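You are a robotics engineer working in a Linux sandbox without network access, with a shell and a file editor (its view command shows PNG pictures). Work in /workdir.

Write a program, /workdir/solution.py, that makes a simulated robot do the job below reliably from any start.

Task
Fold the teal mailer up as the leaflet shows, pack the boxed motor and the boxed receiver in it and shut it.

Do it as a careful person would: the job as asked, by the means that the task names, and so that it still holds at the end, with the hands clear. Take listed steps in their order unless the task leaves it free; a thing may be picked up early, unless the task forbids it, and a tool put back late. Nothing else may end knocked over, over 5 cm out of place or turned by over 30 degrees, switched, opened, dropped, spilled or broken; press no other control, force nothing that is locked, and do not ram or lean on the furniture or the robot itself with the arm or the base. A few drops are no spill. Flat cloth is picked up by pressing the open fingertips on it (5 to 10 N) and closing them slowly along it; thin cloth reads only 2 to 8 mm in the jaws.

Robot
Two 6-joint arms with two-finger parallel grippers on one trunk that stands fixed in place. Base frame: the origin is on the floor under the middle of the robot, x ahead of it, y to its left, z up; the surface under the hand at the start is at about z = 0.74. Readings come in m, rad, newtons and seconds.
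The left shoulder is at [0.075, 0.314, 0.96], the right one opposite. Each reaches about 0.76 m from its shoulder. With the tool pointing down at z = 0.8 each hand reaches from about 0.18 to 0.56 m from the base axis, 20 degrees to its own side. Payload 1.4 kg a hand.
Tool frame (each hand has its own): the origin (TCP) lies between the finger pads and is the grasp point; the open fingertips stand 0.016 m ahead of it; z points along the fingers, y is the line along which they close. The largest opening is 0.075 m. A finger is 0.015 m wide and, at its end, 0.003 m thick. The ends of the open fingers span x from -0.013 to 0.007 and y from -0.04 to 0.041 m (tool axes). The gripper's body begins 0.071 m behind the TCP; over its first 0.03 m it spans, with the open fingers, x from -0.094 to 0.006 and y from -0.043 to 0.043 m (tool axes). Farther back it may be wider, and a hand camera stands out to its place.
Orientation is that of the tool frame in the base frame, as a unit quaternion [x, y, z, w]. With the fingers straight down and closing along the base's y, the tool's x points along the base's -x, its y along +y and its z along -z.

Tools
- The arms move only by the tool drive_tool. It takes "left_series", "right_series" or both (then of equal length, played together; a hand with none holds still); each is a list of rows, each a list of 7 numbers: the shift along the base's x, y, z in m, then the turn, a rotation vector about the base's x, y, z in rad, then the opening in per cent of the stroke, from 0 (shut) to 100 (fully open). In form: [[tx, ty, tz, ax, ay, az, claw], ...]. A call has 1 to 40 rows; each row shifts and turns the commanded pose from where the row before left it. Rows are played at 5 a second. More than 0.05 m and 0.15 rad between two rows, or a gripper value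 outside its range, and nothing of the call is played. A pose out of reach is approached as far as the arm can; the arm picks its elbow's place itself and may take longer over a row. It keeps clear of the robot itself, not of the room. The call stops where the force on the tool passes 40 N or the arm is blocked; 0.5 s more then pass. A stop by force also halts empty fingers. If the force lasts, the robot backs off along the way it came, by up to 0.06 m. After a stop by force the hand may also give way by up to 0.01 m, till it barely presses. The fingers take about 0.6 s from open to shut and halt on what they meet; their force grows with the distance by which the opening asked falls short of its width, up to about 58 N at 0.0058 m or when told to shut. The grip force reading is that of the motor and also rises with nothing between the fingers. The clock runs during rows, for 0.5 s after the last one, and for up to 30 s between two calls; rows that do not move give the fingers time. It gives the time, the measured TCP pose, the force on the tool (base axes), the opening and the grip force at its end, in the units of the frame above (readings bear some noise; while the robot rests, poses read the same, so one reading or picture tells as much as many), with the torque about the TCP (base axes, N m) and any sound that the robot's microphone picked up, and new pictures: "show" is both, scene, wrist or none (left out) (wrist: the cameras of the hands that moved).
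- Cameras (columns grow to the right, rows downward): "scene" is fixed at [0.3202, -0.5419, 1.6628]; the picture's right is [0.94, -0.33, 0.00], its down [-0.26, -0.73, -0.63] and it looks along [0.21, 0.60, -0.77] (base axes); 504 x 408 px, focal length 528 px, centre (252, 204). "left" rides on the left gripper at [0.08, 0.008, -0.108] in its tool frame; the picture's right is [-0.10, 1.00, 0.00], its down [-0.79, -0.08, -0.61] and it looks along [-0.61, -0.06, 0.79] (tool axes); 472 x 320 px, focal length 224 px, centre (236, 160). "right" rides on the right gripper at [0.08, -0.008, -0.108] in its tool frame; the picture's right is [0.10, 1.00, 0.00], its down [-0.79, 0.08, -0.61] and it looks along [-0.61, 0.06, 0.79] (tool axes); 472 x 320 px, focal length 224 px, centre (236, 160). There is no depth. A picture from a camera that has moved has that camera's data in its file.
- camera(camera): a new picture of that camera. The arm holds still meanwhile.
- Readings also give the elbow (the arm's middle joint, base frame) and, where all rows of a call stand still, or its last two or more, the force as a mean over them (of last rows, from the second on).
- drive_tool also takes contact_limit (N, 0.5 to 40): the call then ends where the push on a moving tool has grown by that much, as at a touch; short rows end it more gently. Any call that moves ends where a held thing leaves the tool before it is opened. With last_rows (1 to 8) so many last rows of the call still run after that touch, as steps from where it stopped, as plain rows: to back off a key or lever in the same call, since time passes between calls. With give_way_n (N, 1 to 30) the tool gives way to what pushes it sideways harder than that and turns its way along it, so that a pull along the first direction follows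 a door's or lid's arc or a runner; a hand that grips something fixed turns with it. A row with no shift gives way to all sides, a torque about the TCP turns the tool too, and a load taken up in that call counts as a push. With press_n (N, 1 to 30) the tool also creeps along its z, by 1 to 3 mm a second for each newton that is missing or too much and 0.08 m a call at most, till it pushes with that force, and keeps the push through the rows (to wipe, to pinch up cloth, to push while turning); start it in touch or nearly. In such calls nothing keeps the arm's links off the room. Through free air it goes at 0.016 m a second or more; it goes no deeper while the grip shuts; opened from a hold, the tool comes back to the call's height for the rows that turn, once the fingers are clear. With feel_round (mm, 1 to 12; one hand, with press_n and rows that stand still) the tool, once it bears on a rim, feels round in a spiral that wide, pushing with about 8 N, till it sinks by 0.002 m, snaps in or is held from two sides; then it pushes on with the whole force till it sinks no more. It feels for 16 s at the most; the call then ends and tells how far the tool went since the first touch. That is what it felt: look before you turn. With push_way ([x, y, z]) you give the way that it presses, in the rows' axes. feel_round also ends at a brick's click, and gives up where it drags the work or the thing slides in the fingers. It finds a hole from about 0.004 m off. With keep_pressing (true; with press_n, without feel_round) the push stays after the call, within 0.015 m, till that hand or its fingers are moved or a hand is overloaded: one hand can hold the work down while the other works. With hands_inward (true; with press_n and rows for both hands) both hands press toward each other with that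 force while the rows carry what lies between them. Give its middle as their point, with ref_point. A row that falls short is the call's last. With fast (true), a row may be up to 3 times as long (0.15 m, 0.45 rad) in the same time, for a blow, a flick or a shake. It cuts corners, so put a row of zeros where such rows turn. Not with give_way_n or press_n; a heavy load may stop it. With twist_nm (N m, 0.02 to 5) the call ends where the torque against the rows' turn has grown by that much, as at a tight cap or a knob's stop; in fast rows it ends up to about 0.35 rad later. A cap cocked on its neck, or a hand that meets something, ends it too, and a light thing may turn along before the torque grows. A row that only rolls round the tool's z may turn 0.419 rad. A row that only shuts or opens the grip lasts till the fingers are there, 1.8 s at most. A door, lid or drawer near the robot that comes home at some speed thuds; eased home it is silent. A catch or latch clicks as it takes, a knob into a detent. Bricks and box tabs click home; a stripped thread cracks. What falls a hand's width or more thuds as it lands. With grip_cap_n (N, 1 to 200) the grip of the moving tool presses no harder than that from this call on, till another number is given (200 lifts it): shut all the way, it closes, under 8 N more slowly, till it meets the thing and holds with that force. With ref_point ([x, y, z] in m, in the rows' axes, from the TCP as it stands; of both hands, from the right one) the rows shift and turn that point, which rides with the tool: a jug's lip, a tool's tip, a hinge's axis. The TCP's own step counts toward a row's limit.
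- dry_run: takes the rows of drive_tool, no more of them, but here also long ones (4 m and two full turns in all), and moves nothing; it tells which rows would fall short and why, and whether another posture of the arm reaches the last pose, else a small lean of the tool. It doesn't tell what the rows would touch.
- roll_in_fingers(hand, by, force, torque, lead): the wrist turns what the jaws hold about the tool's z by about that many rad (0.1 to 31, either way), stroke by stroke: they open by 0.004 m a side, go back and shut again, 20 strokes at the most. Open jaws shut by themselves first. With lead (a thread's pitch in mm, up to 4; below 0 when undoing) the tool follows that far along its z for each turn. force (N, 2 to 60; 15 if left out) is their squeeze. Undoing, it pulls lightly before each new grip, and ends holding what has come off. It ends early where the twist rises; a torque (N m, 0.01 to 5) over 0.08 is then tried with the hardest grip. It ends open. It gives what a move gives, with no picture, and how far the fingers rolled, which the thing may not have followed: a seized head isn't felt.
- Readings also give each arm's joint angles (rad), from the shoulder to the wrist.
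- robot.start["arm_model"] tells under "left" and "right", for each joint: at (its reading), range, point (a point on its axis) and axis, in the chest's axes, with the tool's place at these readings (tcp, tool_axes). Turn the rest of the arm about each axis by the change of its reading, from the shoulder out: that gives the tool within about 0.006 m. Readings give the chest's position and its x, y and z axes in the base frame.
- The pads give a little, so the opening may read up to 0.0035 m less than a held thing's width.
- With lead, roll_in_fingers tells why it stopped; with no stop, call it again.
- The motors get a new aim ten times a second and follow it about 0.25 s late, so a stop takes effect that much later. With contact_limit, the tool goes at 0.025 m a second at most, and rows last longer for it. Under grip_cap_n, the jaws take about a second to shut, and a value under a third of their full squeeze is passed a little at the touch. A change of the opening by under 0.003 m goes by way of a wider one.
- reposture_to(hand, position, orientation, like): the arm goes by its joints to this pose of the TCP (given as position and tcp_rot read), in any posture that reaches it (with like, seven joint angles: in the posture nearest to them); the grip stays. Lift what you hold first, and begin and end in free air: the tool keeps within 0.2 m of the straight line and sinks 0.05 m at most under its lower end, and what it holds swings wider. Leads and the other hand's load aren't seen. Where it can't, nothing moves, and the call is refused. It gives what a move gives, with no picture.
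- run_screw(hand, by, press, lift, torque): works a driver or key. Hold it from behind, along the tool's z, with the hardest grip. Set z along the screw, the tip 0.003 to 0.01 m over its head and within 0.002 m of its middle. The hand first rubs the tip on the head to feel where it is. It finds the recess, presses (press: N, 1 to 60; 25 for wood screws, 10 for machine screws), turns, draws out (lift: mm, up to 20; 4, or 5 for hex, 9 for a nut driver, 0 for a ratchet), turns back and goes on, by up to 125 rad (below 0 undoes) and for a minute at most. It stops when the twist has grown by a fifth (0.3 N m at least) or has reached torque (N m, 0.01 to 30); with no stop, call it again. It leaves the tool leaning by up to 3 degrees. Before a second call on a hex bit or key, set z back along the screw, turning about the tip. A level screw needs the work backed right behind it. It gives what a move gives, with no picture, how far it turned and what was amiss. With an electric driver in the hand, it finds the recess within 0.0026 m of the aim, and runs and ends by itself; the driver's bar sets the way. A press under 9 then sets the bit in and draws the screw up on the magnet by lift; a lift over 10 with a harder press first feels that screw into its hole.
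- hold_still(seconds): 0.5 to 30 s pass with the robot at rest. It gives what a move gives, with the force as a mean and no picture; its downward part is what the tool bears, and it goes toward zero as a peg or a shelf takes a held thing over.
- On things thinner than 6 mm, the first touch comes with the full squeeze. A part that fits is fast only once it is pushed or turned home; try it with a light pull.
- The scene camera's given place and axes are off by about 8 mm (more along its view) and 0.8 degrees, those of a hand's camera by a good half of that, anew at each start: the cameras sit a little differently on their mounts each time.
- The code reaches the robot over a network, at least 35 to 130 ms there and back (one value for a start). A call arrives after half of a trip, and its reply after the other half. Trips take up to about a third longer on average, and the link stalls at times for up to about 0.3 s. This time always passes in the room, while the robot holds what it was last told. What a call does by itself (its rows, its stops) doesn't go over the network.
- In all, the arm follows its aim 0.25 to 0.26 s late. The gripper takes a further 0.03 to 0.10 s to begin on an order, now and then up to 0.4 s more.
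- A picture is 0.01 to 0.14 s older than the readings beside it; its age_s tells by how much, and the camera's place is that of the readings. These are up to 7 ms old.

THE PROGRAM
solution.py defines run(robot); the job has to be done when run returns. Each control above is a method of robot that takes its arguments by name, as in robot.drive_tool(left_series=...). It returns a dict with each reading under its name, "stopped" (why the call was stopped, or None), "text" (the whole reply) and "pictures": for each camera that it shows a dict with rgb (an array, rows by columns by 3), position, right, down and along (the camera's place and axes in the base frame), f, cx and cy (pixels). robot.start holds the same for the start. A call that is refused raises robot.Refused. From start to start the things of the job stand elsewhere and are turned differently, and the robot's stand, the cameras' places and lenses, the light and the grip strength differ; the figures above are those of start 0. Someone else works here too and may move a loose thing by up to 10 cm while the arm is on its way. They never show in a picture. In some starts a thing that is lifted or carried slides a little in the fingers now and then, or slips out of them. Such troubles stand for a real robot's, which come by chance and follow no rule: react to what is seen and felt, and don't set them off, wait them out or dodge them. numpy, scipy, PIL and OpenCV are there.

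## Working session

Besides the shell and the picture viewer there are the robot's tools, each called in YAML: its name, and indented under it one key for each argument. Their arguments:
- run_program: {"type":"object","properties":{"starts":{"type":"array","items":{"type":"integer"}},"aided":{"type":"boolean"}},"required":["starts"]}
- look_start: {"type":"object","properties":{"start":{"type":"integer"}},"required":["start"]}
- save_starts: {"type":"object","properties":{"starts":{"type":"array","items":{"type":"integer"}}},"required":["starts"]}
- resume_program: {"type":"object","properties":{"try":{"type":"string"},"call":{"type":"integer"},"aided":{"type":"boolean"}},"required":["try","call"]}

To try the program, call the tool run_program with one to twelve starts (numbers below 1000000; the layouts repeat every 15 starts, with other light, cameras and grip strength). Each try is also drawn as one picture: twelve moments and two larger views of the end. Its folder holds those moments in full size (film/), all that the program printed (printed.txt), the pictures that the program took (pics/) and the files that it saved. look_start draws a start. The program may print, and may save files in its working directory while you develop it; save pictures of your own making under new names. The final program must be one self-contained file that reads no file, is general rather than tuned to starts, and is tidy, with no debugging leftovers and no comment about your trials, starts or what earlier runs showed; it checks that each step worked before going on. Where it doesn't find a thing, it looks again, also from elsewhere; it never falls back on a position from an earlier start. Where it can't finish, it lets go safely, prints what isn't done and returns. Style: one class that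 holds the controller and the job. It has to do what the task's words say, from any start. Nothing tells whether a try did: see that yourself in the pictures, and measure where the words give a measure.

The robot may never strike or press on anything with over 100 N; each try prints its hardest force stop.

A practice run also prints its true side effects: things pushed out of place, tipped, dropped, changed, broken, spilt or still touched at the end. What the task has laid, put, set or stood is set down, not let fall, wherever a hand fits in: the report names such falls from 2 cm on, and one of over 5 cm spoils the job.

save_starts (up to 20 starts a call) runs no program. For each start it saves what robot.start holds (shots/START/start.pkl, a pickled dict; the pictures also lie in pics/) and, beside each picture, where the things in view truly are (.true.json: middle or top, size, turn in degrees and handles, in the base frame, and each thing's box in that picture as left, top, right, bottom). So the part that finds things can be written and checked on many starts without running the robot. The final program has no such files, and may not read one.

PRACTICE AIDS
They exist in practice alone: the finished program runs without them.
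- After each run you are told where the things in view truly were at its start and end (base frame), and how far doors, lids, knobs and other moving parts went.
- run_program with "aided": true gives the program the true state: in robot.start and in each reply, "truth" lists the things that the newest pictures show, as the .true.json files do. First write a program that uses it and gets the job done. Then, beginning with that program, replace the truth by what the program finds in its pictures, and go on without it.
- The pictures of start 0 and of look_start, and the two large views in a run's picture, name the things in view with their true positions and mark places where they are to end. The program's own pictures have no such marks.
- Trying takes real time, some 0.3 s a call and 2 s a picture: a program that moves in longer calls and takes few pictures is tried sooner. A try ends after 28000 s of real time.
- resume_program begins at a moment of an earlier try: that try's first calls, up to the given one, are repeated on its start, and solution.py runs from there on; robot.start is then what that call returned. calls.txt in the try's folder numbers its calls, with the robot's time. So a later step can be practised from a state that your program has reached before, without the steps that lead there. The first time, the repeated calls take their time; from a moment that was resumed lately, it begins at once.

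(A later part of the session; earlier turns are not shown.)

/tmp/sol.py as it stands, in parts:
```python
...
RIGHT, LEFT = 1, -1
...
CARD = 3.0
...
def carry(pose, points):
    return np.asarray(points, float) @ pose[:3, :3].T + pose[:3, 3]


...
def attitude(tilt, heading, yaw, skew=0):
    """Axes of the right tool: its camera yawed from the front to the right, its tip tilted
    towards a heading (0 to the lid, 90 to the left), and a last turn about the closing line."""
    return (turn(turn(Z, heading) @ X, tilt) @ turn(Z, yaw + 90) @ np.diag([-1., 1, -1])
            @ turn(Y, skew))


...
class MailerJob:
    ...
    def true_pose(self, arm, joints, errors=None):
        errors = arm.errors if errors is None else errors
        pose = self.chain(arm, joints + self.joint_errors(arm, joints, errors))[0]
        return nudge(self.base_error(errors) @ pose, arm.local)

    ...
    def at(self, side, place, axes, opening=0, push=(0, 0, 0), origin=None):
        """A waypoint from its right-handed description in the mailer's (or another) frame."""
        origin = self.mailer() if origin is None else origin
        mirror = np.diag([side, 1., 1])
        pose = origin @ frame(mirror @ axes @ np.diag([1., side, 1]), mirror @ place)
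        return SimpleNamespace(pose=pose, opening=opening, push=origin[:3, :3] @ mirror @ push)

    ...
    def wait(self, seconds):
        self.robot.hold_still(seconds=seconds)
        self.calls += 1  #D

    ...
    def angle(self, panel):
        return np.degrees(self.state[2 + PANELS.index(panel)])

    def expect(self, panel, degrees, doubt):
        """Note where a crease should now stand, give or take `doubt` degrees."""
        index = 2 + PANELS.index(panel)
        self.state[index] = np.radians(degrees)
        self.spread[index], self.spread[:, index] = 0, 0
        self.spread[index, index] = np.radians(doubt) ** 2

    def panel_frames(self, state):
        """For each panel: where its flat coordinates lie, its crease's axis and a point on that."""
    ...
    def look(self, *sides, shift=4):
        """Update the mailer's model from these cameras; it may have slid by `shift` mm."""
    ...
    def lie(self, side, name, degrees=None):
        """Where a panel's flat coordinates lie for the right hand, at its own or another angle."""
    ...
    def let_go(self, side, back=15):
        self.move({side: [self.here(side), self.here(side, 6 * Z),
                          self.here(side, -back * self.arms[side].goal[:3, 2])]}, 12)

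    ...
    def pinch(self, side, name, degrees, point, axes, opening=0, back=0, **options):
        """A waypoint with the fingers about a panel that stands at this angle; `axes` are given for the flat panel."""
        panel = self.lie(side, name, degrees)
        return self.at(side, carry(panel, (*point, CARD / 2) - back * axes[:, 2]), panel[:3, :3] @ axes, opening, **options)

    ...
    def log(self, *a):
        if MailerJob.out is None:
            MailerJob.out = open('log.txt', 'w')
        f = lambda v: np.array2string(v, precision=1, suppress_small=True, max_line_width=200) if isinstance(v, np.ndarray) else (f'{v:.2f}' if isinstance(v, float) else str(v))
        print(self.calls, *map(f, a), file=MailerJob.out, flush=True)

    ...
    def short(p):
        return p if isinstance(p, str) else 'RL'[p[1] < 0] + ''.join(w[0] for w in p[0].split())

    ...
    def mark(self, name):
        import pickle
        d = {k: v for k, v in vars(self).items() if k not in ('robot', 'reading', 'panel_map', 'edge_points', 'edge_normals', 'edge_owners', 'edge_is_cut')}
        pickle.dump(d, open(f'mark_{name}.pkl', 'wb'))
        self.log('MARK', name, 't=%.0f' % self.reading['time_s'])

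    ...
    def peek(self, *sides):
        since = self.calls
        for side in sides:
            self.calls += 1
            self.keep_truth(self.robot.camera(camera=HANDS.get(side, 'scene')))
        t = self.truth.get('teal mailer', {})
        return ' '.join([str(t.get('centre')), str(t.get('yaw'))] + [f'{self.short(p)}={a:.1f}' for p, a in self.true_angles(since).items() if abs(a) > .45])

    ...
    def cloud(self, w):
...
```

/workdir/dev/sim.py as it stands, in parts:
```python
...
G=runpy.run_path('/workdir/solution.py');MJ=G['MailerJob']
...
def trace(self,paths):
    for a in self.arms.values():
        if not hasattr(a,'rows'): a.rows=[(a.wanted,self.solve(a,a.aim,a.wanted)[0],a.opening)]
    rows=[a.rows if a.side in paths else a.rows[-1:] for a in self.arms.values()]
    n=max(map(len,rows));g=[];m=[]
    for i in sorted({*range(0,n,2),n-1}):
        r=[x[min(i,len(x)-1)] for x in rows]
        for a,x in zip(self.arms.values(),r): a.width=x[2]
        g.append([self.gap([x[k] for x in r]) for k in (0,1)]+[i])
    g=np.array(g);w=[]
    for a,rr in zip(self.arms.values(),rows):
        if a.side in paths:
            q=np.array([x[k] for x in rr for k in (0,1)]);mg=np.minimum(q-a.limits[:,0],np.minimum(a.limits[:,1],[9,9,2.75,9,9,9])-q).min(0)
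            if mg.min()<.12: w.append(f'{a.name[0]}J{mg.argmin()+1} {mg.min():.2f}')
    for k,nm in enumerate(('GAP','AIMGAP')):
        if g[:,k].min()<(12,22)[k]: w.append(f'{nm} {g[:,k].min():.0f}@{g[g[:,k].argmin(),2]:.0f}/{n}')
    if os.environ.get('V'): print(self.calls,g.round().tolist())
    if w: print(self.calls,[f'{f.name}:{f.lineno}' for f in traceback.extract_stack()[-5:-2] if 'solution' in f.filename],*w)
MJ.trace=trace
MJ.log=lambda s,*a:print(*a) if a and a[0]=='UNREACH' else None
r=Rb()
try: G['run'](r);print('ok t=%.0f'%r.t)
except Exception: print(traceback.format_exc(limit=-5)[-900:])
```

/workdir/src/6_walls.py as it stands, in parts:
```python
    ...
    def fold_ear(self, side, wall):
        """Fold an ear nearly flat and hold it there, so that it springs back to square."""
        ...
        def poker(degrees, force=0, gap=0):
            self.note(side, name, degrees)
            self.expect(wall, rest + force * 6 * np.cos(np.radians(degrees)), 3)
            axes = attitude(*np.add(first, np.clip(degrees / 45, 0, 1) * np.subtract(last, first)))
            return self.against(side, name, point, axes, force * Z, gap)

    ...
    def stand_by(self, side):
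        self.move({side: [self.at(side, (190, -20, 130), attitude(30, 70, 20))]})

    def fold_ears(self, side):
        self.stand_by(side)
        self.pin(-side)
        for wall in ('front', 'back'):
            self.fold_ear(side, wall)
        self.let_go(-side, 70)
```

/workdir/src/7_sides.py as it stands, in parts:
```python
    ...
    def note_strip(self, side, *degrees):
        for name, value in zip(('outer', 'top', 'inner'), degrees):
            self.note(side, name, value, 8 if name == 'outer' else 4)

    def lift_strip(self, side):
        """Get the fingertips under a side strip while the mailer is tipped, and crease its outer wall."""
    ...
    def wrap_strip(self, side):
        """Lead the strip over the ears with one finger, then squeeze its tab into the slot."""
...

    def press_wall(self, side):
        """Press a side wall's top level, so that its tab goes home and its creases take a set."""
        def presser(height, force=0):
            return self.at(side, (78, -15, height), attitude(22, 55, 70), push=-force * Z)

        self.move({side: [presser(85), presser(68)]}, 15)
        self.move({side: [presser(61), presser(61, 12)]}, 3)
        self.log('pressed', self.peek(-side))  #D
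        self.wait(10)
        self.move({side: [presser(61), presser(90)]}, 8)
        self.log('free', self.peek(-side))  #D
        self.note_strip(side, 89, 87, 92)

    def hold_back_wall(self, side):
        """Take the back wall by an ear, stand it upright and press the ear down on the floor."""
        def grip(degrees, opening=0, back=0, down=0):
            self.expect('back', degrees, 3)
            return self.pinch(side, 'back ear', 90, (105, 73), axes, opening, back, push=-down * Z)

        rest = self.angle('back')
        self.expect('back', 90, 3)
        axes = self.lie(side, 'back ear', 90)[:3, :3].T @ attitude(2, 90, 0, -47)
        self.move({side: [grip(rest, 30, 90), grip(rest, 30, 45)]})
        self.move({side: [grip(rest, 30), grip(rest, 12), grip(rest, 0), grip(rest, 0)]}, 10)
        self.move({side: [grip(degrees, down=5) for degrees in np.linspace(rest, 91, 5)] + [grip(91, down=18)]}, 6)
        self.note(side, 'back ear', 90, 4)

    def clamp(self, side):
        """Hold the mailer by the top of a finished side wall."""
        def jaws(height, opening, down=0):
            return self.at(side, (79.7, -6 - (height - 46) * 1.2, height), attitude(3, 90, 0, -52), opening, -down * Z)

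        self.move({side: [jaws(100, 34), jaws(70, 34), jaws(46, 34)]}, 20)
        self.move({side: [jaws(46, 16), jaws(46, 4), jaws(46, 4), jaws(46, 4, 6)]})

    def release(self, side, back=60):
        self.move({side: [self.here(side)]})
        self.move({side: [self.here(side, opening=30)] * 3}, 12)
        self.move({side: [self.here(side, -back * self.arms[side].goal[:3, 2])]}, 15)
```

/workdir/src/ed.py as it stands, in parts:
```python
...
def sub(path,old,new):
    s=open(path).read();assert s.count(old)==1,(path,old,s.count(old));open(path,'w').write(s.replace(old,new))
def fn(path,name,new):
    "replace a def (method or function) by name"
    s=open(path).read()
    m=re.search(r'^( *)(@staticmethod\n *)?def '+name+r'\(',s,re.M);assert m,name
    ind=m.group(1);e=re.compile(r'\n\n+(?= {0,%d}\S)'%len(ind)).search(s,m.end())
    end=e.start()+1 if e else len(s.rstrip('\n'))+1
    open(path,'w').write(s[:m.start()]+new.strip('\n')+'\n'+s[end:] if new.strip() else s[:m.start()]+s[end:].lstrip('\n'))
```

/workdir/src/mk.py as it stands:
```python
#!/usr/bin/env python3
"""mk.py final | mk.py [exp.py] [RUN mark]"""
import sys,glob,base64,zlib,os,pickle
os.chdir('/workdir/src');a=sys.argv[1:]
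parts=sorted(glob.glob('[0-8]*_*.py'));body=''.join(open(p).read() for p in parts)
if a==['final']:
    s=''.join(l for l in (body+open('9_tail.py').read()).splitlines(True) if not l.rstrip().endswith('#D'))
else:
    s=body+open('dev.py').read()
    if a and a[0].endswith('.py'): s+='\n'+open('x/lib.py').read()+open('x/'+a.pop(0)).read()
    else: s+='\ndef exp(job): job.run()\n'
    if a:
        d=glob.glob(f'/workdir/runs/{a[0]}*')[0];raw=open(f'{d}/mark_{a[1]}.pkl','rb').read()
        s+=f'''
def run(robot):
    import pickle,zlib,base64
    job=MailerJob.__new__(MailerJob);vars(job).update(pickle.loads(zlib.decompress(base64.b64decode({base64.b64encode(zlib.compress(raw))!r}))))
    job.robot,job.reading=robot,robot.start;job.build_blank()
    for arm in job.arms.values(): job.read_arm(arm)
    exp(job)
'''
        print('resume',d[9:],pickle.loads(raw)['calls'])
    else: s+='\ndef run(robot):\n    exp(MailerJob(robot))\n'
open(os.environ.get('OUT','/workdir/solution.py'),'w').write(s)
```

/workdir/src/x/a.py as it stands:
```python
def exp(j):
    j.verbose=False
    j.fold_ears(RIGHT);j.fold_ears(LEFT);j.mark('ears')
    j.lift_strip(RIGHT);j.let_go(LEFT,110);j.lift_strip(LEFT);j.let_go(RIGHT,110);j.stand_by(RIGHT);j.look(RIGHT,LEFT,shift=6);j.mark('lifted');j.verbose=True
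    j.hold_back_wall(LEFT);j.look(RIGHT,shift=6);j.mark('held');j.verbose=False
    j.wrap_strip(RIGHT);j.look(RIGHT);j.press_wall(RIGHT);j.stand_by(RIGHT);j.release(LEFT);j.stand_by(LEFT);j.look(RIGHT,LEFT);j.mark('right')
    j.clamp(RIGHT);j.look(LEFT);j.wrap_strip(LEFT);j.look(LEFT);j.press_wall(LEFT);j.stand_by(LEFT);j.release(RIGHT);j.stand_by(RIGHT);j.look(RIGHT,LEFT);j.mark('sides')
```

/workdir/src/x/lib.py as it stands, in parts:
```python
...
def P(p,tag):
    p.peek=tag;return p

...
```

```bash
cd /workdir; cat dev/des.py dev/d2.py dev/l.sh dev/v.py; cat src/3_cal.py; dev/l.sh 082 | cut -c1-260 | head -80
```

```text
import os,sys,pickle,time,numpy as np
os.system('OUT=/tmp/sol.py /workdir/src/mk.py');sys.path.insert(0,'/tmp');os.chdir('/tmp')
from sol import *
from scipy.spatial import cKDTree,ConvexHull
np.set_printoptions(precision=1,suppress=True,linewidth=170)
MailerJob.out=open('/dev/null','w')
class R0: start=pickle.load(open('/workdir/shots/0/start.pkl','rb'))
job=MailerJob(R0());job.state[:3]=[400,0,-np.pi/2]
_c={}
def cloud(w):
    if w not in _c:
        P=[]
        for piece in job.hand_shape(w):
            for t in piece[ConvexHull(piece).simplices].astype(float):
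                n=int(max(np.linalg.norm(t[0]-t[1]),np.linalg.norm(t[0]-t[2]),np.linalg.norm(t[1]-t[2]))/5)+1
                P+=[t[0]+(t[1]-t[0])*i/n+(t[2]-t[0])*j/n for i in range(n+1) for j in range(n+1-i)]
        _c[w]=np.unique(np.round(np.array(P)/2.5),axis=0)*2.5
    return _c[w]
DT=[cv2.distanceTransform(np.uint8(job.panel_map!=i+1),cv2.DIST_L2,5)/2 for i in range(len(PANELS))]
def setang(**k):
    job.state[3:]=0;job_set(**k)
def job_set(**k):
    for p in PANELS[1:]:
        n=job.short(p)
        for key in (n[1:] if not isinstance(p,str) else None,n):
            if key in k: job.state[2+PANELS.index(p)]=np.radians(k[key])
def clear(wp,skip=12):
    c=cloud(wp.opening);P=carry(wp.pose,c[c[:,2]<-skip]);out={'table':P[:,2].min()-TABLE}
    for i,f in enumerate(job.panel_frames(job.state)[0]):
        L=carry(np.linalg.inv(f),P);cell=np.clip((L[:,:2]+(210,110))*2,0,(839,719));ex=np.linalg.norm(cell/2-(210,110)-L[:,:2],axis=1);cell=cell.astype(int)
        out[job.short(PANELS[i])]=(np.hypot(DT[i][cell[:,1],cell[:,0]]+ex,L[:,2]-1.5)-1.5).min()
    return out
def reach(side,mk,xs=(330,410)):
    "least joint margin (rad) and its joint, per mailer x"
    res=[];x0=job.state[0]
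    for x in xs:
        job.state[0]=x;arm=job.arms[side];q,m=job.solve(arm,mk().pose,USUAL_POSTURE)
        lim=arm.limits.copy();lim[2]=[.25,2.7];mg=np.minimum(q-lim[:,0],lim[:,1]-q);res.append((mg.min() if m<1 else -m/100,int(mg.argmin())+1 if m<1 else 0))
    job.state[0]=x0;return res
def check(tag,side,place,axes,opening=0,skip=12,show=8,xs=(330,410)):
    mk=lambda:job.at(side,place,axes,opening);c=clear(mk(),skip)
    print(tag,np.array(place,float),' '.join(f'{m:+.2f}(J{j})' for m,j in reach(side,mk,xs)),{k:round(v) for k,v in c.items() if v<show})
def on(panel,x,y,z=0):
    return carry(np.linalg.inv(job.mailer())@job.panel_frames(job.state)[0][PANELS.index(panel)],(x,y,z))
from des import *
def wchk(tag,side,mk,show=8,skip=30,xs=(330,410)):
    c=clear(mk(),skip);p=carry(np.linalg.inv(job.mailer()),mk().pose[:3,3])
    print(tag,p,' '.join(f'{m:+.2f}(J{j})' for m,j in reach(side,mk,xs)),{k:round(v) for k,v in c.items() if v<show})
if __name__=='__main__':
  for th in (15,30,60,90,120,150):
    setang(back=th,lid=10 if th>15 else 0)
    for a in [(55,90,0),(55,75,0),(60,80,-10),(50,100,10),(45,110,40)]:
        wchk(f'{th} {a}',1,lambda:job.against(1,'tuck',(50,197),attitude(*a)))
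def gap(a,b,sa=-1):
    "a: waypoint of side sa, b of the other"
    A,B=[job.arms[s] for s in (sa,-sa)];A.width,B.width=a.opening,b.opening
    a,b=[job.body(arm,job.solve(arm,w.pose,USUAL_POSTURE)[0]) for arm,w in ((A,a),(B,b))]
    return min(cKDTree(a[i]).query(b[k])[0].min()-36*(i+k) for i in (0,1) for k in (0,1))
def qs(side,w):
    arm=job.arms[side];q,m=job.solve(arm,w.pose,USUAL_POSTURE);qa=q+job.levers(arm,q)@w.push/STIFFNESS
    lim=arm.limits.copy();lim[2]=[.4,2.7];arm.width=w.opening
    mg=min(np.minimum(x-lim[:,0],lim[:,1]-x).min() for x in (q,qa)) if m<1 else -1
    return mg,[job.body(arm,x) for x in (q,qa)]
def trees(side,ws):
    B=[qs(side,w)[1] for w in ws]
    return [[cKDTree(np.vstack([b[k][i] for b in B])) for i in (0,1)] for k in (0,1)]
def gaps(T,b):
    return [min(T[k][i].query(b[k][n],distance_upper_bound=150)[0].min()-36*(i+n) for i in (0,1) for n in (0,1)) for k in (0,1)]
def holders(tag,ws,angs,places,force=16,G=None,n=6,side=-1):
    "best holder attitudes against the other hand's waypoints ws and the card states angs"
    import opt
    st=job.state.copy();T=trees(-side,ws);G=G or opt.grid(range(0,56,7),range(0,151,15),range(-60,121,15))
    D=np.min([opt.field(a,['floor']) for a in angs],0);job.state=st
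    for p in places:
        p=np.array(p,float);S=opt.score(D,p,G);res=[]
        for i in np.argsort(-S):
            if S[i]<.5: break
            mg,b=qs(side,job.at(side,p,attitude(*G[i]),0,(0,0,-force)))
            if mg>.1:
                g=gaps(T,b);res.append((min(g[0]-5,g[1],S[i]*25),G[i],S[i],mg,g))
        print(tag,p,' | '.join(f'{a} c{s:.1f} m{m:.2f} g{g[0]:.0f}/{g[1]:.0f}' for _,a,s,m,g in sorted(res,reverse=True)[:n]),flush=True)
def seek(tag,keys,mk,G,n=5,skip=20,ignore=(),xs=(380,420),side=1):
    "keys: list of angle dicts; mk(attitude tuple)->waypoint; ranks by clearance and joint margin"
    res=[]
    for g in G:
        s=99;why=''
        for k in keys:
            setang(**k);c=cloud(mk(g).opening);c=c[c[:,2]<-skip][::3];P=carry(mk(g).pose,c);need=2-c[:,2]*.1
            v=((P[:,2]-TABLE)/need).min()
            if v<s: s,why=v,'table'
            for i,f in enumerate(job.panel_frames(job.state)[0]):
                nm=job.short(PANELS[i])
                if nm in ignore or abs(f[2,2]-1)+abs(f[2,3]-TABLE)<1e-6: continue
                L=carry(np.linalg.inv(f),P);cell=np.clip((L[:,:2]+(210,110))*2,0,(839,719));ex=np.linalg.norm(cell/2-(210,110)-L[:,:2],axis=1);cell=cell.astype(int)
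                v=((np.hypot(DT[i][cell[:,1],cell[:,0]]+ex,L[:,2]-1.5)-1.5)/need).min()
                if v<s: s,why=v,nm
            if s<0: break
        if s<0: continue
        m=(9,0)
        for k in (keys[0],keys[-1]):
            setang(**k);m=min(m,*reach(side,lambda:mk(g),xs))
        if m[0]>.08: res.append((min(s,1.5)+min(m[0],.4),g,s,why,m))
    print(tag,' | '.join(f'{g} c{s:.1f}{w} m{m[0]:.2f}J{m[1]}' for _,g,s,w,m in sorted(res,reverse=True)[:n]),flush=True)
#!/bin/bash
# print the log of the newest (or given) run
d=$(ls -d /workdir/runs/${1:-}* | tail -1); echo $d; sed 's/  */ /g; s/\[ /[/g; s/ \]/]/g' $d/log.txt
#!/usr/bin/env python3
# v.py RUN scale cols glob[:crop]...  (looks in the run folder and its pics)
import sys,glob
from PIL import Image,ImageDraw
d=sorted(glob.glob('/workdir/runs/'+sys.argv[1]+'*'))[0];sc=float(sys.argv[2]);c=int(sys.argv[3]);ims=[]
for n in sys.argv[4:]:
    n,*crop=n.split(':')
    for f in sorted(glob.glob(f'{d}/{n}*.jpg')) or sorted(glob.glob(f'{d}/pics/{n}*.png')) or sorted(glob.glob(f'{d}/{n}*.png')):
        im=Image.open(f).convert('RGB');k=2 if f.endswith('jpg') else 1
        if crop: im=im.crop([int(v)*k for v in crop[0].split(',')])
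        s=sc*472/im.width;im=im.resize((int(im.width*s),int(im.height*s)),Image.LANCZOS)
        ImageDraw.Draw(im).text((3,3),f.split('/')[-1][:-4],fill=(255,0,255));ims.append(im)
W=max(i.width for i in ims);rows=[ims[i:i+c] for i in range(0,len(ims),c)]
M=Image.new('RGB',(W*c,sum(max(i.height for i in r) for r in rows)));y=0
for r in rows:
    for k,i in enumerate(r): M.paste(i,(k*W,y))
    y+=max(i.height for i in r)
M.save('/workdir/pics/a.png')
    # ---- Learning the arms' and cameras' errors from the flat blank ----

    def sight(self, view, rough):
        """Place a hand's camera against the flat blank, for the calibration."""
        view.doubt = np.r_[[15] * 3, [.05] * 3] if rough else np.r_[[5] * 3, [.02] * 3]
        still = np.eye(len(self.state)) * 1e-10
        state = self.search([view], self.state, 60, range(-9, 10, 3)) if rough else self.state
        fit = self.fit([view], state, still, widths=(16, 12, 8, 8, 5, 5, 3, 2, 1.2, .8, .8))
        self.log('sight', view.side, fit.share, fit.sought.sum(), view.twist[:3], view.twist[3:] * 1e3)  #D
        if fit.share > .75 and fit.found.sum() > 70:
            noise = np.linalg.inv(fit.certainty) + np.diag(np.r_[[.7] * 3, [.0025] * 3] ** 2)
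            self.sightings[-1].append((view.side, view.joints, np.linalg.cholesky(np.linalg.inv(noise)).T,
                                       np.linalg.inv(self.mailer(state)) @ self.camera_of(view)))

    def tip_corners(self, width):
        return np.array([(TIP_CORNER + Y * width / 2) * (1, sign, 1) for sign in (1, -1)])

    def find_fingertips(self, side, views):
        """The pixels of both open fingertips, in what the views of a hand have in common."""
        arm, view = self.arms[side], views[0]
        colours = np.array([each.rgb[..., ::2] - each.rgb[..., 1:2] for each in views])
        colourful = np.median(np.linalg.norm(colours, axis=3), axis=0)
        local = carry(np.linalg.inv(arm.mount), self.tip_corners(arm.width))
        found = []
        for guess in view.centre + view.focal * local[:, :2] / local[:, 2:]:
            corner = np.int32(guess) - (30, 30)
            patch = cv2.resize(colourful[corner[1]:, corner[0]:][:70, :60], None, fx=4, fy=4)
            grey = np.uint8(patch < (np.percentile(patch, 3) + np.percentile(patch, 60)) / 2)
            _, labels, stats, _ = cv2.connectedComponentsWithStats(cv2.morphologyEx(grey, cv2.MORPH_OPEN, np.ones((3, 3))))
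            if len(stats) < 2:
                return None
            rows, columns = np.nonzero(labels == 1 + np.argmax(stats[1:, cv2.CC_STAT_AREA]))
            found.append(corner + np.array([columns[rows < rows.min() + 8].mean() + .5, rows.min()]) / 4 - .5)
        found = np.array(found)
        self.log('tips', side, found.ravel())  #D
        return (found - view.centre) / view.focal, arm.width

    def solve_errors(self):
        """The arms' errors, and the blank's places, that explain all sightings best."""
        def sighting(side, joints, weight, camera, values):
            arm, errors = self.arms[side], values[:count]
            seen = self.mailer(values[count:]) @ camera @ np.linalg.inv(self.wrist_camera(arm, np.eye(4), errors))
            return weight @ twist_between(self.true_pose(arm, joints, errors), seen)

        def fingertips(side, rays, width, errors):
            camera = self.wrist_camera(self.arms[side], np.eye(4), errors)
            local = carry(np.linalg.inv(camera), self.tip_corners(width))
            return (local[:, :2] / local[:, 2:] - rays).ravel() / .0015

        count = len(ERROR_SPREAD)
        own = {RIGHT: np.arange(count), LEFT: count + np.arange(count)}
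        terms = [(partial(fingertips, side, *seen), own[side]) for side, seen in self.fingertips.items() if seen]
        for place, sightings in enumerate(self.sightings):
            terms += [(partial(sighting, *seen), np.r_[own[seen[0]], 2 * count + 3 * place + np.arange(3)])
                      for seen in sightings]
        values = np.concatenate([self.arms[RIGHT].errors, self.arms[LEFT].errors] + self.blank_places)
        mean = np.r_[np.zeros(2 * count), values[2 * count:]]
        spread = np.r_[ERROR_SPREAD, ERROR_SPREAD, [30, 30, .1] * len(self.sightings)]
        for tolerance in (1e3, 30, 6, 6):
            matrix, vector = np.eye(len(values)), (mean - values) / spread
            allm = []  #D
            for term, used in terms:
                misfit = term(values[used])
                slopes = np.array([term(values[used] + step) - misfit for step in np.diag(spread[used] * 1e-3)]) * 1e3
                weight = 1 / (1 + misfit @ misfit / tolerance ** 2)
                matrix[np.ix_(used, used)] += weight * slopes @ slopes.T
                vector[used] -= weight * slopes @ misfit
                allm.append(np.linalg.norm(misfit))  #D
            values = values + spread * np.linalg.solve(matrix, vector)
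        for side, arm in self.arms.items():
            arm.errors = values[own[side]]
            arm.goal = self.true_pose(arm, arm.wanted)
        self.blank_places = list(values[2 * count:].reshape(-1, 3))
        self.state[:3] = self.blank_places[-1]
        self.log('solved', np.percentile(allm, [50, 90, 100]), np.sqrt(np.mean((values / spread)[:2 * count] ** 2)), self.state[:2], np.degrees(self.state[2]))  #D

    def square_frame(self, place):
        """A frame on the table that lies as the mailer's does when its lid is farthest from the robot."""
        return self.mailer(np.r_[place[:2], -np.pi / 2])

    def reachable(self, side, point):
        try:
            return self.joints_for(self.arms[side], point.pose, USUAL_POSTURE)[2] < 2.65
        except Failed:
            return False

    def calibrate(self, viewpoints):
        """Look at the flat blank from several places and learn where hands and cameras truly are."""
        origin = self.square_frame(carry(self.mailer(), BLANK_MIDDLE))
        self.sightings.append([])
        self.blank_places.append(self.state[:3].copy())
        views = {side: [] for side in HANDS}
        for number, (place, angles) in enumerate(viewpoints):
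            points = {side: self.at(side, place, attitude(*angles), STROKE, origin=origin) for side in HANDS}
            points = {side: [point] for side, point in points.items() if self.reachable(side, point)}
            if points:
                self.move(points)
            for side in points:
                views[side].append(self.take(side))
                self.sight(views[side][-1], rough=len(views[side]) < 3)
            if number < 2:
                self.solve_errors()
        for side in HANDS:
            if len(views[side]) > 2 and not self.fingertips.get(side):
                self.fingertips[side] = self.find_fingertips(side, views[side])
        self.solve_errors()
        if min(sum(seen[0] == side for seen in self.sightings[-1]) for side in HANDS) < 2:
            raise Failed('the hand cameras did not find the blank')
        view = self.take(0)
        view.doubt = np.r_[[12] * 3, [.015] * 3]
        if self.fit([view], self.state, np.eye(len(self.state)) * 1e-10).share > .6:
            self.scene_error = self.scene_error + view.twist
        self.log('scene', self.scene_error[:3], self.scene_error[3:] * 1e3)  #D

/workdir/runs/082_start11
118 front ear [0.408, -0.017, 0.741] -89.0 front=65.2 back=45.2 lid=7.7 Rfe=147.3 Rbe=20.7 Lfe=-0.5
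122 LOOK [1] 0.91/132 [408. -2.6] -86.6 d [-1.2 1.8] front=66(65) back=45(45) lid=8(8) Rfe=92(88) Rbe=21(21)
126 back ear [0.408, -0.017, 0.741] -89.0 front=65.4 back=30.3 lid=7.7 Rfe=88.3 Rbe=142.9
130 LOOK [1] 0.90/144 [407. -2.9] -86.1 d [-0.9 -0.3] front=65(65) back=38(38) lid=8(8) Rfe=88(88) Rbe=88(86)
138 front ear [0.408, -0.017, 0.741] -89.0 front=59.0 back=38.3 lid=7.7 Rfe=88.3 Rbe=85.4 Lfe=161.0
142 LOOK [-1] 0.89/129 [406.9 -3.] -86.9 d [-0.2 -0.1] front=64~3(64) back=38(38) lid=8(8) Rfe=88(88) Rbe=85(85) Lfe=103(99)
146 back ear [0.408, -0.017, 0.741] -89.0 front=64.2 back=28.1 lid=7.7 Rfe=88.3 Rbe=85.4 Lfe=98.5 Lbe=146.3
150 LOOK [-1] 0.85/150 [406.4 -2.7] -87.3 d [-0.4 0.3] front=64~3(64) back=37(38) lid=8(8) Rfe=88(88) Rbe=85(85) Lfe=103 Lbe=91(88)
151 MARK ears t=320
157 under [0.42, -0.017, 0.771] -89.0 front=65.1 back=40.2 lid=7.2 tuck=0.5 Rbe=85.4 Lbe=87.8
161 pinned [0.41, -0.015, 0.741] -87.0 front=65.1 back=40.5 lid=7.2 Rfe=88.2 Rbe=85.4 Ro=7.5 Rt=4.1 Ri=3.7 Lfe=98.4 Lbe=87.8 Lo=0.8
163 raised [0.409, -0.015, 0.741] -87.0 front=65.1 back=40.5 lid=7.2 Rfe=88.2 Rbe=86.1 Ro=86.0 Rt=7.2 Ri=6.4 Lfe=98.4 Lbe=87.8 Lo=0.8
167 LOOK [1, -1] 0.73/256 [406.2 -1.9] -85.0 d [-0.3 0.8] front=66(65) back=40(40) lid=7(7) Rfe=88(88) Rbe=86(86) Ro=40(40) Ri=3~3(1) Lfe=98(98) Lbe=88(88)
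174 under [0.421, -0.014, 0.771] -87.0 front=65.2 back=40.9 lid=6.8 Rfe=88.2 Rbe=85.4 Ro=39.3 Rt=1.2 Lbe=87.8 Lo=0.5
178 pinned [0.41, -0.016, 0.741] -89.0 front=65.3 back=40.9 lid=6.8 Rfe=88.2 Rbe=85.4 Ro=38.7 Rt=1.2 Lfe=98.4 Lbe=87.7 Lo=6.7 Lt=3.5 Li=3.0
180 raised [0.41, -0.016, 0.741] -89.0 front=65.3 back=40.9 lid=6.8 Rfe=88.2 Rbe=85.4 Ro=38.7 Rt=1.2 Lfe=98.4 Lbe=87.7 Lo=87.0 Lt=7.0 Li=6.2
184 LOOK [-1, 1] 0.61/272 [408.5 -2.] -86.4 d [2.3 -0.1] front=66(65) back=41(41) lid=7(7) Rfe=88(88) Rbe=85(85) Ro=39(39) Ri=3~3 Lfe=98(98) Lbe=88(88) Lo=40(41) Lt=3~3(1) Li=3~3(1)
188 LOOK [1, -1] 0.76/465 [409.5 -1.8] -86.7 d [1. 0.1] front=66 back=41 lid=7 Rfe=88(88) Rbe=86(85) Ro=39(39) Lfe=98(98) Lbe=88(88) Lo=41(41)
188 MARK lifted t=398
189 l [80.4 51.1 86.7] e [-0.7 -0.4 2.7] F [0.2 -0.3 0.5] w30
190 l [80.3 48.9 37.3] e [0.3 -0.9 -1.8] F [0.2 -0.1 1.2] w2
191 l [84.3 12. 20.2] e [4.3 -7. -9.3] F [1. -1.9 -15.1] w2
192 LOOK [1] 0.89/196 [414.3 4.5] -83.6 d [4.8 6.4] front=65(65) back=90(90) lid=7(7) Rfe=89 Rbe=86 Ro=39 Lfe=98(98) Lbe=87~4(86) Lo=40(40)
192 MARK held t=411
196 (90, 75, 10) [0.409, -0.011, 0.742] -89.0 Rfe=90.0 Rbe=90.0 Rw=-1.4 Ro=90.4 Rt=73.9 Ri=11.3 Lfe=98.3 Lbe=89.8 Lo=40.2 Lt=1.2 Li=1.3
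198 (88, 90, 60) [0.411, -0.012, 0.742] -88.0 Rfe=89.0 Rbe=89.3 Rw=-1.4 Ro=89.3 Rt=98.8 Ri=46.2 Lfe=98.3 Lbe=88.2 Lo=40.2 Lt=1.2 Li=1.3
200 r [79.6 -10.7 22.6] e [1.6 1.3 1.6] F [-0.3 0.1 -0.3] w16 stopped in row 9 (right hand): the held thing left the tool; the commanded pose is now the measured one GAP 29
204 13 [0.412, -0.012, 0.742] -88.0 front=65.4 Rfe=89.3 Rbe=89.4 Ro=89.8 Rt=70.5 Ri=107.4 Lfe=98.3 Lbe=88.3 Lo=40.1 Lt=1.2 Li=1.3
206 r [82.3 -20.9 4.9] e [2.1 -8.9 -10.1] F [0.6 -1. 1.4] w12 heard: click GAP 33
207 11.50 [0.412, -0.011, 0.742] -87.0 front=65.4 Rfe=89.2 Rbe=89.4 Ro=89.6 Rt=82.0 Ri=98.0 Lfe=98.3 Lbe=88.0 Lo=40.1 Lt=1.2 Li=1.2
209 open [0.412, -0.011, 0.742] -87.0 back=90.5 Rfe=89.2 Rbe=89.4 Ro=89.5 Rt=81.9 Ri=97.3 Lfe=98.3 Lbe=88.0 Lo=40.1 Lt=1.2 Li=1.2
211 LOOK [1] 0.84/103 [415. 3.6] -84.3 d [0.7 -1.] front=65 back=90 lid=7 Rfe=89(89) Rbe=89(89) Ro=88(90) Rt=82~4(82) Ri=97~4(97) Lfe=98(98) Lbe=84(87) Lo=40(40)
214 pressed [0.417, -0.01, 0.741] -84.0 Rfe=89.5 Rbe=89.5 Rw=-1.4 Ro=90.1 Rt=82.0 Ri=97.3 Lfe=98.2 Lbe=85.3 Lo=40.1 Lt=1.2 Li=1.2
217 free [0.417, -0.01, 0.741] -84.0 Rfe=89.2 Rbe=89.3 Rw=-1.4 Ro=89.5 Rt=82.0 Ri=97.2 Lfe=98.2 Lbe=85.4 Lo=40.1 Lt=1.2 Li=1.2
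224 LOOK [1, -1] 0.04/330 [414.2 4.] -83.7 d [-0.8 0.4] front=65(65) back=90 lid=8(8) Rfe=89(89) Rbe=89(89) Ro=89~8(89) Rt=82~4(82) Ri=97~4(97) Lfe=98 Lbe=84 Lo=40
```

```bash
cd /workdir; python3 - <<'E'
import sys;sys.path.insert(0,'/workdir/src')
s=open('dev/sim.py').read()
s=s.replace("    if os.environ.get('V')","""    if PACE[0]>=12 or os.environ.get('C'):
        import cv2
        if not DT: DT.extend(cv2.distanceTransform(np.uint8(self.panel_map!=i+1),cv2.DIST_L2,5)/2 for i in range(len(G['PANELS'])))
        F=np.linalg.inv(self.panel_frames(self.state)[0])
        for a,rr in zip(self.arms.values(),rows):
            if a.side not in paths: continue
            best={}
            for i,x in enumerate(rr):
                c=self.cloud(x[2]);c=c[c[:,2]<-10];P=G['carry'](self.true_pose(a,x[0]),c)
                v=P[:,2].min()-740
                if v<best.get('table',(3,))[0]: best['table']=(v,i,0)
                for k,f in enumerate(F):
                    L=G['carry'](f,P);cell=np.clip((L[:,:2]+(210,110))*2,0,(839,719));ex=np.linalg.norm(cell/2-(210,110)-L[:,:2],axis=1);cell=cell.astype(int)
                    d=np.hypot(DT[k][cell[:,1],cell[:,0]]+ex,L[:,2]-1.5)-1.5;need=np.minimum(-c[:,2]*.12,10);j=(d-need).argmin();nm=self.short(G['PANELS'][k])
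                    if d[j]-need[j]<0 and d[j]<best.get(nm,(99,))[0]: best[nm]=(d[j],i,-c[j,2])
            w+=[f'{a.name[0]}:{k}{v[0]:.0f}@{v[1]}/{len(rr)}s{v[2]:.0f}' for k,v in best.items()]
    if os.environ.get('V')""")
s=s.replace("MJ.trace=trace","""MJ.trace=trace
DT=[];PACE=[0];om=MJ.move
def move(self,paths,pace=35,**k): PACE[0]=pace;return om(self,paths,pace,**k)
MJ.move=move""").replace("extract_stack()[-5:-2]","extract_stack()[-6:-3]")
open('dev/sim.py','w').write(s)
from ed import *
fn('/workdir/src/6_walls.py','fold_ears','''    def fold_ears(self, side):
        self.stand_by(side)
        self.hold_front_wall(-side)
        for wall in ('front', 'back'):
            self.fold_ear(side, wall)
        self.release(-side, 70)

    def hold_front_wall(self, side):
        """Take the front wall between the fingers, stand it upright and press it down on the table."""
        def grip(degrees, opening=0, back=0, down=0):
            self.expect('front', degrees, 3)
            return self.pinch(side, 'front', degrees, (38, -78), attitude(90, 0, 90, -30), opening, back, push=-down * Z)

        rest = self.angle('front')
        self.move({side: [grip(rest, 30, 80), grip(rest, 30, 40)]})
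        self.move({side: [grip(rest, 30), grip(rest, 12), grip(rest, 0), grip(rest, 0)]}, 10)
        self.move({side: [grip(89, down=3), grip(89, down=12)]}, 5)
''')
sub('/workdir/src/6_walls.py',"""            self.expect(wall, rest + force * 6 * np.cos(np.radians(degrees)), 3)
            axes""","""            self.expect(wall, rest + (wall == 'back') * force * 6 * np.cos(np.radians(degrees)), 3)
            axes""")
E
cat src/ed.py; cd src; ./mk.py a.py 071 creased; python3 ../dev/sim.py; ../dev/l.sh 071 | grep -E "LOOK|MARK" | cut -c1-200 | head -5
```

```text
import re
def sub(path,old,new):
    s=open(path).read();assert s.count(old)==1,(path,old,s.count(old));open(path,'w').write(s.replace(old,new))
def fn(path,name,new):
    "replace a def (method or function) by name"
    s=open(path).read()
    m=re.search(r'^( *)(@staticmethod\n *)?def '+name+r'\(',s,re.M);assert m,name
    ind=m.group(1);e=re.compile(r'\n\n+(?= {0,%d}\S)'%len(ind)).search(s,m.end())
    end=e.start()+1 if e else len(s.rstrip('\n'))+1
    open(path,'w').write(s[:m.start()]+new.strip('\n')+'\n'+s[end:] if new.strip() else s[:m.start()]+s[end:].lstrip('\n'))
resume runs/071_start11 111
128 ['exp:1352', 'fold_ears:1022', 'release:1135'] l:front-1@0/4s21
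147 ['exp:1352', 'fold_ears:1022', 'release:1135'] r:front-1@0/4s21
155 ['run:1363', 'exp:1353', 'lift_strip:1053'] l:back-1@1/16s14 l:lid-1@1/16s21
156 ['exp:1353', 'lift_strip:1054', 'pin:1010'] l:lid-1@10/13s72 l:tuck-1@11/13s85 l:Lw-1@11/13s76
159 ['run:1363', 'exp:1353', 'lift_strip:1058'] r:Ri-1@7/11s13
167 ['run:1363', 'exp:1353', 'lift_strip:1053'] r:back-1@1/16s14 r:lid-1@1/16s21
168 ['exp:1353', 'lift_strip:1054', 'pin:1010'] r:lid-1@10/13s72 r:tuck-1@12/13s90 r:Rw-1@11/13s76
171 ['run:1363', 'exp:1353', 'lift_strip:1058'] l:Li-1@7/11s13
193 ['run:1363', 'exp:1355', 'wrap_strip:1096'] r:lid-1@0/8s63 r:tuck-1@4/8s76 r:Rw1@0/8s58 r:Ri0@0/8s14
194 ['run:1363', 'exp:1355', 'press_wall:1104'] r:tuck-1@15/17s76
198 ['run:1363', 'exp:1355', 'stand_by:1015'] r:tuck-1@0/10s63
199 ['run:1363', 'exp:1355', 'release:1135'] l:lid-0@2/6s54 l:tuck0@0/6s83 l:Lfe3@5/6s33 l:Lbe-1@0/6s14 l:Lw-1@5/6s54
200 ['run:1363', 'exp:1355', 'release:1136'] l:lid-0@2/3s54 l:tuck0@0/3s83 l:Lw-1@2/3s54
201 ['run:1363', 'exp:1355', 'release:1137'] l:lid5@0/6s58 l:tuck-1@0/6s63
204 ['run:1363', 'exp:1356', 'clamp:1132'] r:Ro0@3/5s14 r:Rt1@1/5s33 r:Ri-1@2/5s21 r:Rfe2@1/5s21
210 ['run:1363', 'exp:1356', 'wrap_strip:1086'] GAP 9@4/9 AIMGAP 12@4/9
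211 ['run:1363', 'exp:1356', 'wrap_strip:1089'] AIMGAP 21@4/6
220 ['run:1363', 'exp:1356', 'wrap_strip:1096'] l:lid-1@0/8s63 l:tuck-1@4/8s76 l:Lw1@0/8s58 l:Li0@0/8s14
221 ['run:1363', 'exp:1356', 'press_wall:1104'] AIMGAP 18@12/17 l:tuck-1@12/17s73
224 ['run:1363', 'exp:1356', 'press_wall:1108'] AIMGAP 17@6/8
225 ['run:1363', 'exp:1356', 'stand_by:1015'] l:tuck-1@0/10s63
226 ['run:1363', 'exp:1356', 'release:1135'] r:Rfe2@0/2s21 r:Ro0@1/2s14 r:Rt1@1/2s33 r:Ri-1@1/2s21
ok t=307
111 LOOK [1, -1] 0.92/374 [409.2 -4.4] -86.7 d [0.2 -1.4] front=79(80) back=45(45) lid=8(8) Rbe=22
111 MARK creased t=200
121 LOOK [1] 0.92/191 [408.3 -2.6] -86.5 d [-0.9 1.7] front=76(76) back=45(45) lid=8(8) Rfe=53(51) Rbe=21(21)
128 LOOK [1] 0.93/151 [408. -2.8] -86.2 d [-0.3 -0.2] front=76(76) back=41(41) lid=8(8) Rfe=51(51) Rbe=54~8(54)
139 LOOK [-1] 0.83/210 [409.1 -4.1] -86.7 d [1.1 -1.2] front=76(75) back=41(41) lid=8(8) Rfe=51(51) Rbe=54~8(54) Lfe=53(50)
```

```bash
cd /workdir/src; python3 - <<'E'
from ed import *
fn('7_sides.py','press_wall','''    def press_wall(self, side):
        """Press a side wall's top level, so that its tab goes home and its creases take a set."""
        def presser(height, force=0):
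            return self.at(side, (77.5, -6, height + 3), attitude(0, 90, 0, -32), push=-force * Z)

        self.move({side: [presser(85), presser(85), presser(68)]}, 15)
        self.move({side: [presser(61), presser(61, 12)]}, 3)
        self.log('pressed', self.peek(-side))  #D
        self.wait(8)
        self.move({side: [presser(61), presser(90)]}, 8)
        self.log('free', self.peek(-side))  #D
        self.note_strip(side, 89, 87, 92)

    def lean_lid(self, side):
        """Bend the lid back, out of the hands' way."""
        def finger(degrees, force=0, gap=0):
            self.expect('lid', degrees, 6)
            panel = self.lie(side, 'tuck')
            return self.at(side, carry(panel, (35, 203, CARD + 3 + gap)), attitude(48, 30, 40), push=-force * panel[:3, 2])

        rest = self.angle('lid')
        self.move({side: [finger(rest, gap=45), finger(rest, gap=8)]})
        self.move({side: [finger(degrees, 1.3) for degrees in np.linspace(rest - 8, -42, 5)]}, 10)
        self.log('leant', self.peek(side))  #D
        self.wait(6)
        self.move({side: [finger(-25, .5), finger(-10), finger(-10, gap=45)]}, 15)
        self.expect('lid', -20, 8)
''')
sub('7_sides.py',"(79.7, -6 - (height - 46) * 1.2, height), attitude(3, 90, 0, -52)","(79.7, -6 - (height - 46) * .8, height), attitude(3, 90, 0, -40)")
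E
cat > x/a.py <<'E'
def exp(j):
    j.verbose=False
    j.fold_ears(RIGHT);j.fold_ears(LEFT);j.mark('ears')
    j.lift_strip(RIGHT);j.let_go(LEFT,110);j.lift_strip(LEFT);j.let_go(RIGHT,110);j.stand_by(RIGHT);j.look(RIGHT,LEFT,shift=6);j.mark('lifted');j.verbose=True
    j.hold_back_wall(LEFT);j.look(RIGHT,shift=6);j.lean_lid(RIGHT);j.stand_by(RIGHT);j.look(RIGHT);j.mark('held');j.verbose=False
    j.wrap_strip(RIGHT);j.look(RIGHT);j.press_wall(RIGHT);j.stand_by(RIGHT);j.release(LEFT);j.stand_by(LEFT);j.look(RIGHT,LEFT);j.mark('right')
    j.clamp(RIGHT);j.look(LEFT);j.wrap_strip(LEFT);j.look(LEFT);j.press_wall(LEFT);j.stand_by(LEFT);j.release(RIGHT);j.stand_by(RIGHT);j.look(RIGHT,LEFT);j.mark('sides')
E
./mk.py a.py 071 creased; python3 ../dev/sim.py
```

```text
resume runs/071_start11 111
128 ['exp:1367', 'fold_ears:1022', 'release:1150'] l:front-1@0/4s21
147 ['exp:1367', 'fold_ears:1022', 'release:1150'] r:front-1@0/4s21
155 ['run:1378', 'exp:1368', 'lift_strip:1053'] l:back-1@1/16s14 l:lid-1@1/16s21
156 ['exp:1368', 'lift_strip:1054', 'pin:1010'] l:lid-1@10/13s72 l:tuck-1@11/13s85 l:Lw-1@11/13s76
159 ['run:1378', 'exp:1368', 'lift_strip:1058'] r:Ri-1@7/11s13
167 ['run:1378', 'exp:1368', 'lift_strip:1053'] r:back-1@1/16s14 r:lid-1@1/16s21
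168 ['exp:1368', 'lift_strip:1054', 'pin:1010'] r:lid-1@10/13s72 r:tuck-1@12/13s90 r:Rw-1@11/13s76
171 ['run:1378', 'exp:1368', 'lift_strip:1058'] l:Li-1@7/11s13
178 ['run:1378', 'exp:1369', 'lean_lid:1120'] GAP 8@6/10
181 ['run:1378', 'exp:1369', 'lean_lid:1124'] r:tuck-1@2/9s21
198 ['run:1378', 'exp:1370', 'wrap_strip:1096'] r:Ri0@0/8s14
204 ['run:1378', 'exp:1370', 'release:1150'] l:Lfe3@5/6s33 l:Lbe-1@0/6s14
209 ['run:1378', 'exp:1371', 'clamp:1147'] r:Ro0@4/5s14 r:Rt-1@3/5s21 r:Ri-1@4/5s21
215 ['run:1378', 'exp:1371', 'wrap_strip:1086'] GAP 4@4/9 AIMGAP 3@4/9
216 ['run:1378', 'exp:1371', 'wrap_strip:1089'] GAP 7@4/6 AIMGAP 11@4/6
217 ['run:1378', 'exp:1371', 'wrap_strip:1090'] GAP 9@0/8 AIMGAP 17@0/8
218 ['run:1378', 'exp:1371', 'wrap_strip:1089'] GAP 8@6/8 AIMGAP 12@6/8
219 ['run:1378', 'exp:1371', 'wrap_strip:1090'] GAP 10@0/8 AIMGAP 17@0/8
220 ['run:1378', 'exp:1371', 'wrap_strip:1089'] GAP 9@6/8 AIMGAP 13@6/8
221 ['run:1378', 'exp:1371', 'wrap_strip:1090'] GAP 11@0/8 AIMGAP 18@0/8
222 ['run:1378', 'exp:1371', 'wrap_strip:1089'] GAP 10@6/8 AIMGAP 14@6/8
223 ['run:1378', 'exp:1371', 'wrap_strip:1090'] AIMGAP 19@2/7
224 ['run:1378', 'exp:1371', 'wrap_strip:1094'] AIMGAP 15@3/4
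225 ['run:1378', 'exp:1371', 'wrap_strip:1096'] GAP 12@0/8 AIMGAP 19@0/8 l:Li0@0/8s14
231 ['run:1378', 'exp:1371', 'release:1150'] r:Ro0@0/2s14 r:Rt-1@1/2s21 r:Ri-1@0/2s21
ok t=312
```

```bash
cd /workdir/src; python3 - <<'E'
from ed import *
sub('7_sides.py',"(79.7, -6 - (height - 46) * .8, height), attitude(3, 90, 0, -40)","(79.7, -6 - (height - 46) * 1.2, height), attitude(3, 90, 0, -52)")
sub('7_sides.py',"(35, 203, CARD + 3 + gap)), attitude(48, 30, 40)","(48, 203, CARD + 3 + gap)), attitude(48, 45, 40)")
E
./mk.py a.py 071 creased; python3 ../dev/sim.py | tail -12
```

```text
resume runs/071_start11 111
168 ['exp:1368', 'lift_strip:1054', 'pin:1010'] r:lid-1@10/13s72 r:tuck-1@12/13s90 r:Rw-1@11/13s76
171 ['run:1378', 'exp:1368', 'lift_strip:1058'] l:Li-1@7/11s13
178 ['run:1378', 'exp:1369', 'lean_lid:1120'] r:tuck-1@8/9s21
181 ['run:1378', 'exp:1369', 'lean_lid:1124'] r:tuck-1@1/9s33
198 ['run:1378', 'exp:1370', 'wrap_strip:1096'] r:Ri0@0/8s14
204 ['run:1378', 'exp:1370', 'release:1150'] l:Lfe3@5/6s33 l:Lbe-1@0/6s14
209 ['run:1378', 'exp:1371', 'clamp:1147'] r:Ro0@4/5s14 r:Rt1@1/5s33 r:Ri-1@4/5s21 r:Rfe2@1/5s21
215 ['run:1378', 'exp:1371', 'wrap_strip:1086'] GAP 9@4/9 AIMGAP 12@4/9
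216 ['run:1378', 'exp:1371', 'wrap_strip:1089'] AIMGAP 21@4/6
225 ['run:1378', 'exp:1371', 'wrap_strip:1096'] l:Li0@0/8s14
231 ['run:1378', 'exp:1371', 'release:1150'] r:Rfe2@1/2s21 r:Ro0@0/2s14 r:Rt1@0/2s33 r:Ri-1@0/2s21
ok t=312
```

resume_program:
  try: "runs/071_start11"
  call: 111
  aided: true

```text
start 11: the program crashed; ended at 507 s after 132 calls; force stops 0; side effects: none; picture: runs/083_start11/film.png
truly, at the start (base frame, m): teal mailer middle [0.485, -0.05, 0.741], turned -88.0 degrees; boxed motor middle [0.521, 0.229, 0.75], turned -107.0 degrees; teal mailer inside top [0.489, -0.05, 0.743], turned -88.0 degrees; boxed receiver middle [0.601, -0.247, 0.748], turned -136.0 degrees; stubby aerial middle [0.418, 0.51, 0.761], turned -90.0 degrees; pink drone battery middle [0.42, 0.42, 0.753], turned -93.0 degrees; red thumb nut middle [0.416, -0.503, 0.747], turned -90.0 degrees; red thumb nut middle [0.416, -0.555, 0.747], turned -90.0 degrees; purple thumb nut middle [0.418, 0.563, 0.748], turned -90.0 degrees; guard post middle [0.49, -0.515, 0.784], turned -90.0 degrees; guard post middle [0.49, -0.56, 0.784], turned -90.0 degrees; brass spacer block middle [0.416, -0.635, 0.746], turned -87.0 degrees; guard post middle [0.49, -0.605, 0.784], turned -90.0 degrees; yellow push-on propeller middle [0.548, 0.408, 0.748], turned -39.0 degrees; red push-on propeller middle [0.548, 0.533, 0.748], turned -70.0 degrees; top plate middle [0.418, 0.725, 0.746], turned -88.0 degrees
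truly, at the end (base frame, m): teal mailer middle [0.508, -0.08, 0.781], turned -105.0 degrees; boxed motor middle [0.521, 0.229, 0.75], turned -107.0 degrees; teal mailer inside top [0.511, -0.081, 0.778], turned -105.0 degrees; boxed receiver middle [0.601, -0.247, 0.748], turned -136.0 degrees; teal mailer right outer wall middle [0.511, -0.168, 0.794], turned to 89.4 degrees (shut 90.0, open 0.0); teal mailer front wall middle [0.51, -0.081, 0.838], turned to 79.3 degrees (shut 90.0, open 0.0); teal mailer left front ear middle [0.542, -0.007, 0.822], turned to 91.7 degrees (shut 90.0, open 0.0); teal mailer left wall top middle [0.572, 0.041, 0.796], turned to 0.8 degrees (shut 90.0, open 0.0); teal mailer right lid wing middle [0.596, -0.201, 0.757], turned to 1.5 degrees (shut 90.0, open 0.0); teal mailer left inner wall middle [0.594, 0.061, 0.803], turned to 0.9 degrees (shut 90.0, open 0.0); teal mailer left outer wall middle [0.55, 0.019, 0.788], turned to 32.9 degrees (shut 90.0, open 0.0); teal mailer back wall middle [0.554, -0.093, 0.749], turned to 79.5 degrees (shut 90.0, open 0.0); teal mailer left back ear middle [0.569, -0.013, 0.767], turned to 86.5 degrees (shut 90.0, open 0.0); teal mailer lid middle [0.621, -0.112, 0.757], turned to -16.2 degrees (shut 90.0, open 0.0); teal mailer tuck flap middle [0.687, -0.13, 0.756], turned to -0.9 degrees (shut 90.0, open 0.0); teal mailer left lid wing middle [0.645, -0.023, 0.757], turned to 0.0 degrees (shut 90.0, open 0.0)
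truly, parts that move: teal mailer right front ear turns from 90 (shut) to 0 (open) degrees: -0.5 at the start, -0.5 to 152.5 on the way, 89.2 at the end; teal mailer back wall turns from 90 (shut) to 0 (open) degrees: 45.2 at the start, 29.3 to 90.5 on the way, 79.5 at the end; teal mailer lid turns from 90 (shut) to 0 (open) degrees: 7.7 at the start, -34.7 to 7.7 on the way, -16.2 at the end; teal mailer left lid wing turns from 90 (shut) to 0 (open) degrees: 0.1 at the start, 0 to 0.1 on the way, 0 at the end; teal mailer left back ear turns from 90 (shut) to 0 (open) degrees: 0 at the start, 0 to 145.6 on the way, 86.5 at the end; teal mailer front wall turns from 90 (shut) to 0 (open) degrees: 79.7 at the start, 78.9 to 89.2 on the way, 79.3 at the end; teal mailer left front ear turns from 90 (shut) to 0 (open) degrees: -0.5 at the start, -0.5 to 154.7 on the way, 91.7 at the end; teal mailer left outer wall turns from 90 (shut) to 0 (open) degrees: 0.2 at the start, 0.1 to 87.7 on the way, 32.9 at the end
Traceback (most recent call last):
  File "solution.py", line 1378, in run
    exp(job)
    ~~~^^^^^
  File "solution.py", line 1370, in exp
    j.wrap_strip(RIGHT);j.look(RIGHT);j.press_wall(RIGHT);j.stand_by(RIGHT);j.release(LEFT);j.stand_by(LEFT);j.look(RIGHT,LEFT);j.mark('right')
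                                                                                                             ~~~~~~^^^^^^^^^^^^
  File "solution.py", line 636, in look
    assert fit.share > .4  #D
           ^^^^^^^^^^^^^^
AssertionError
```

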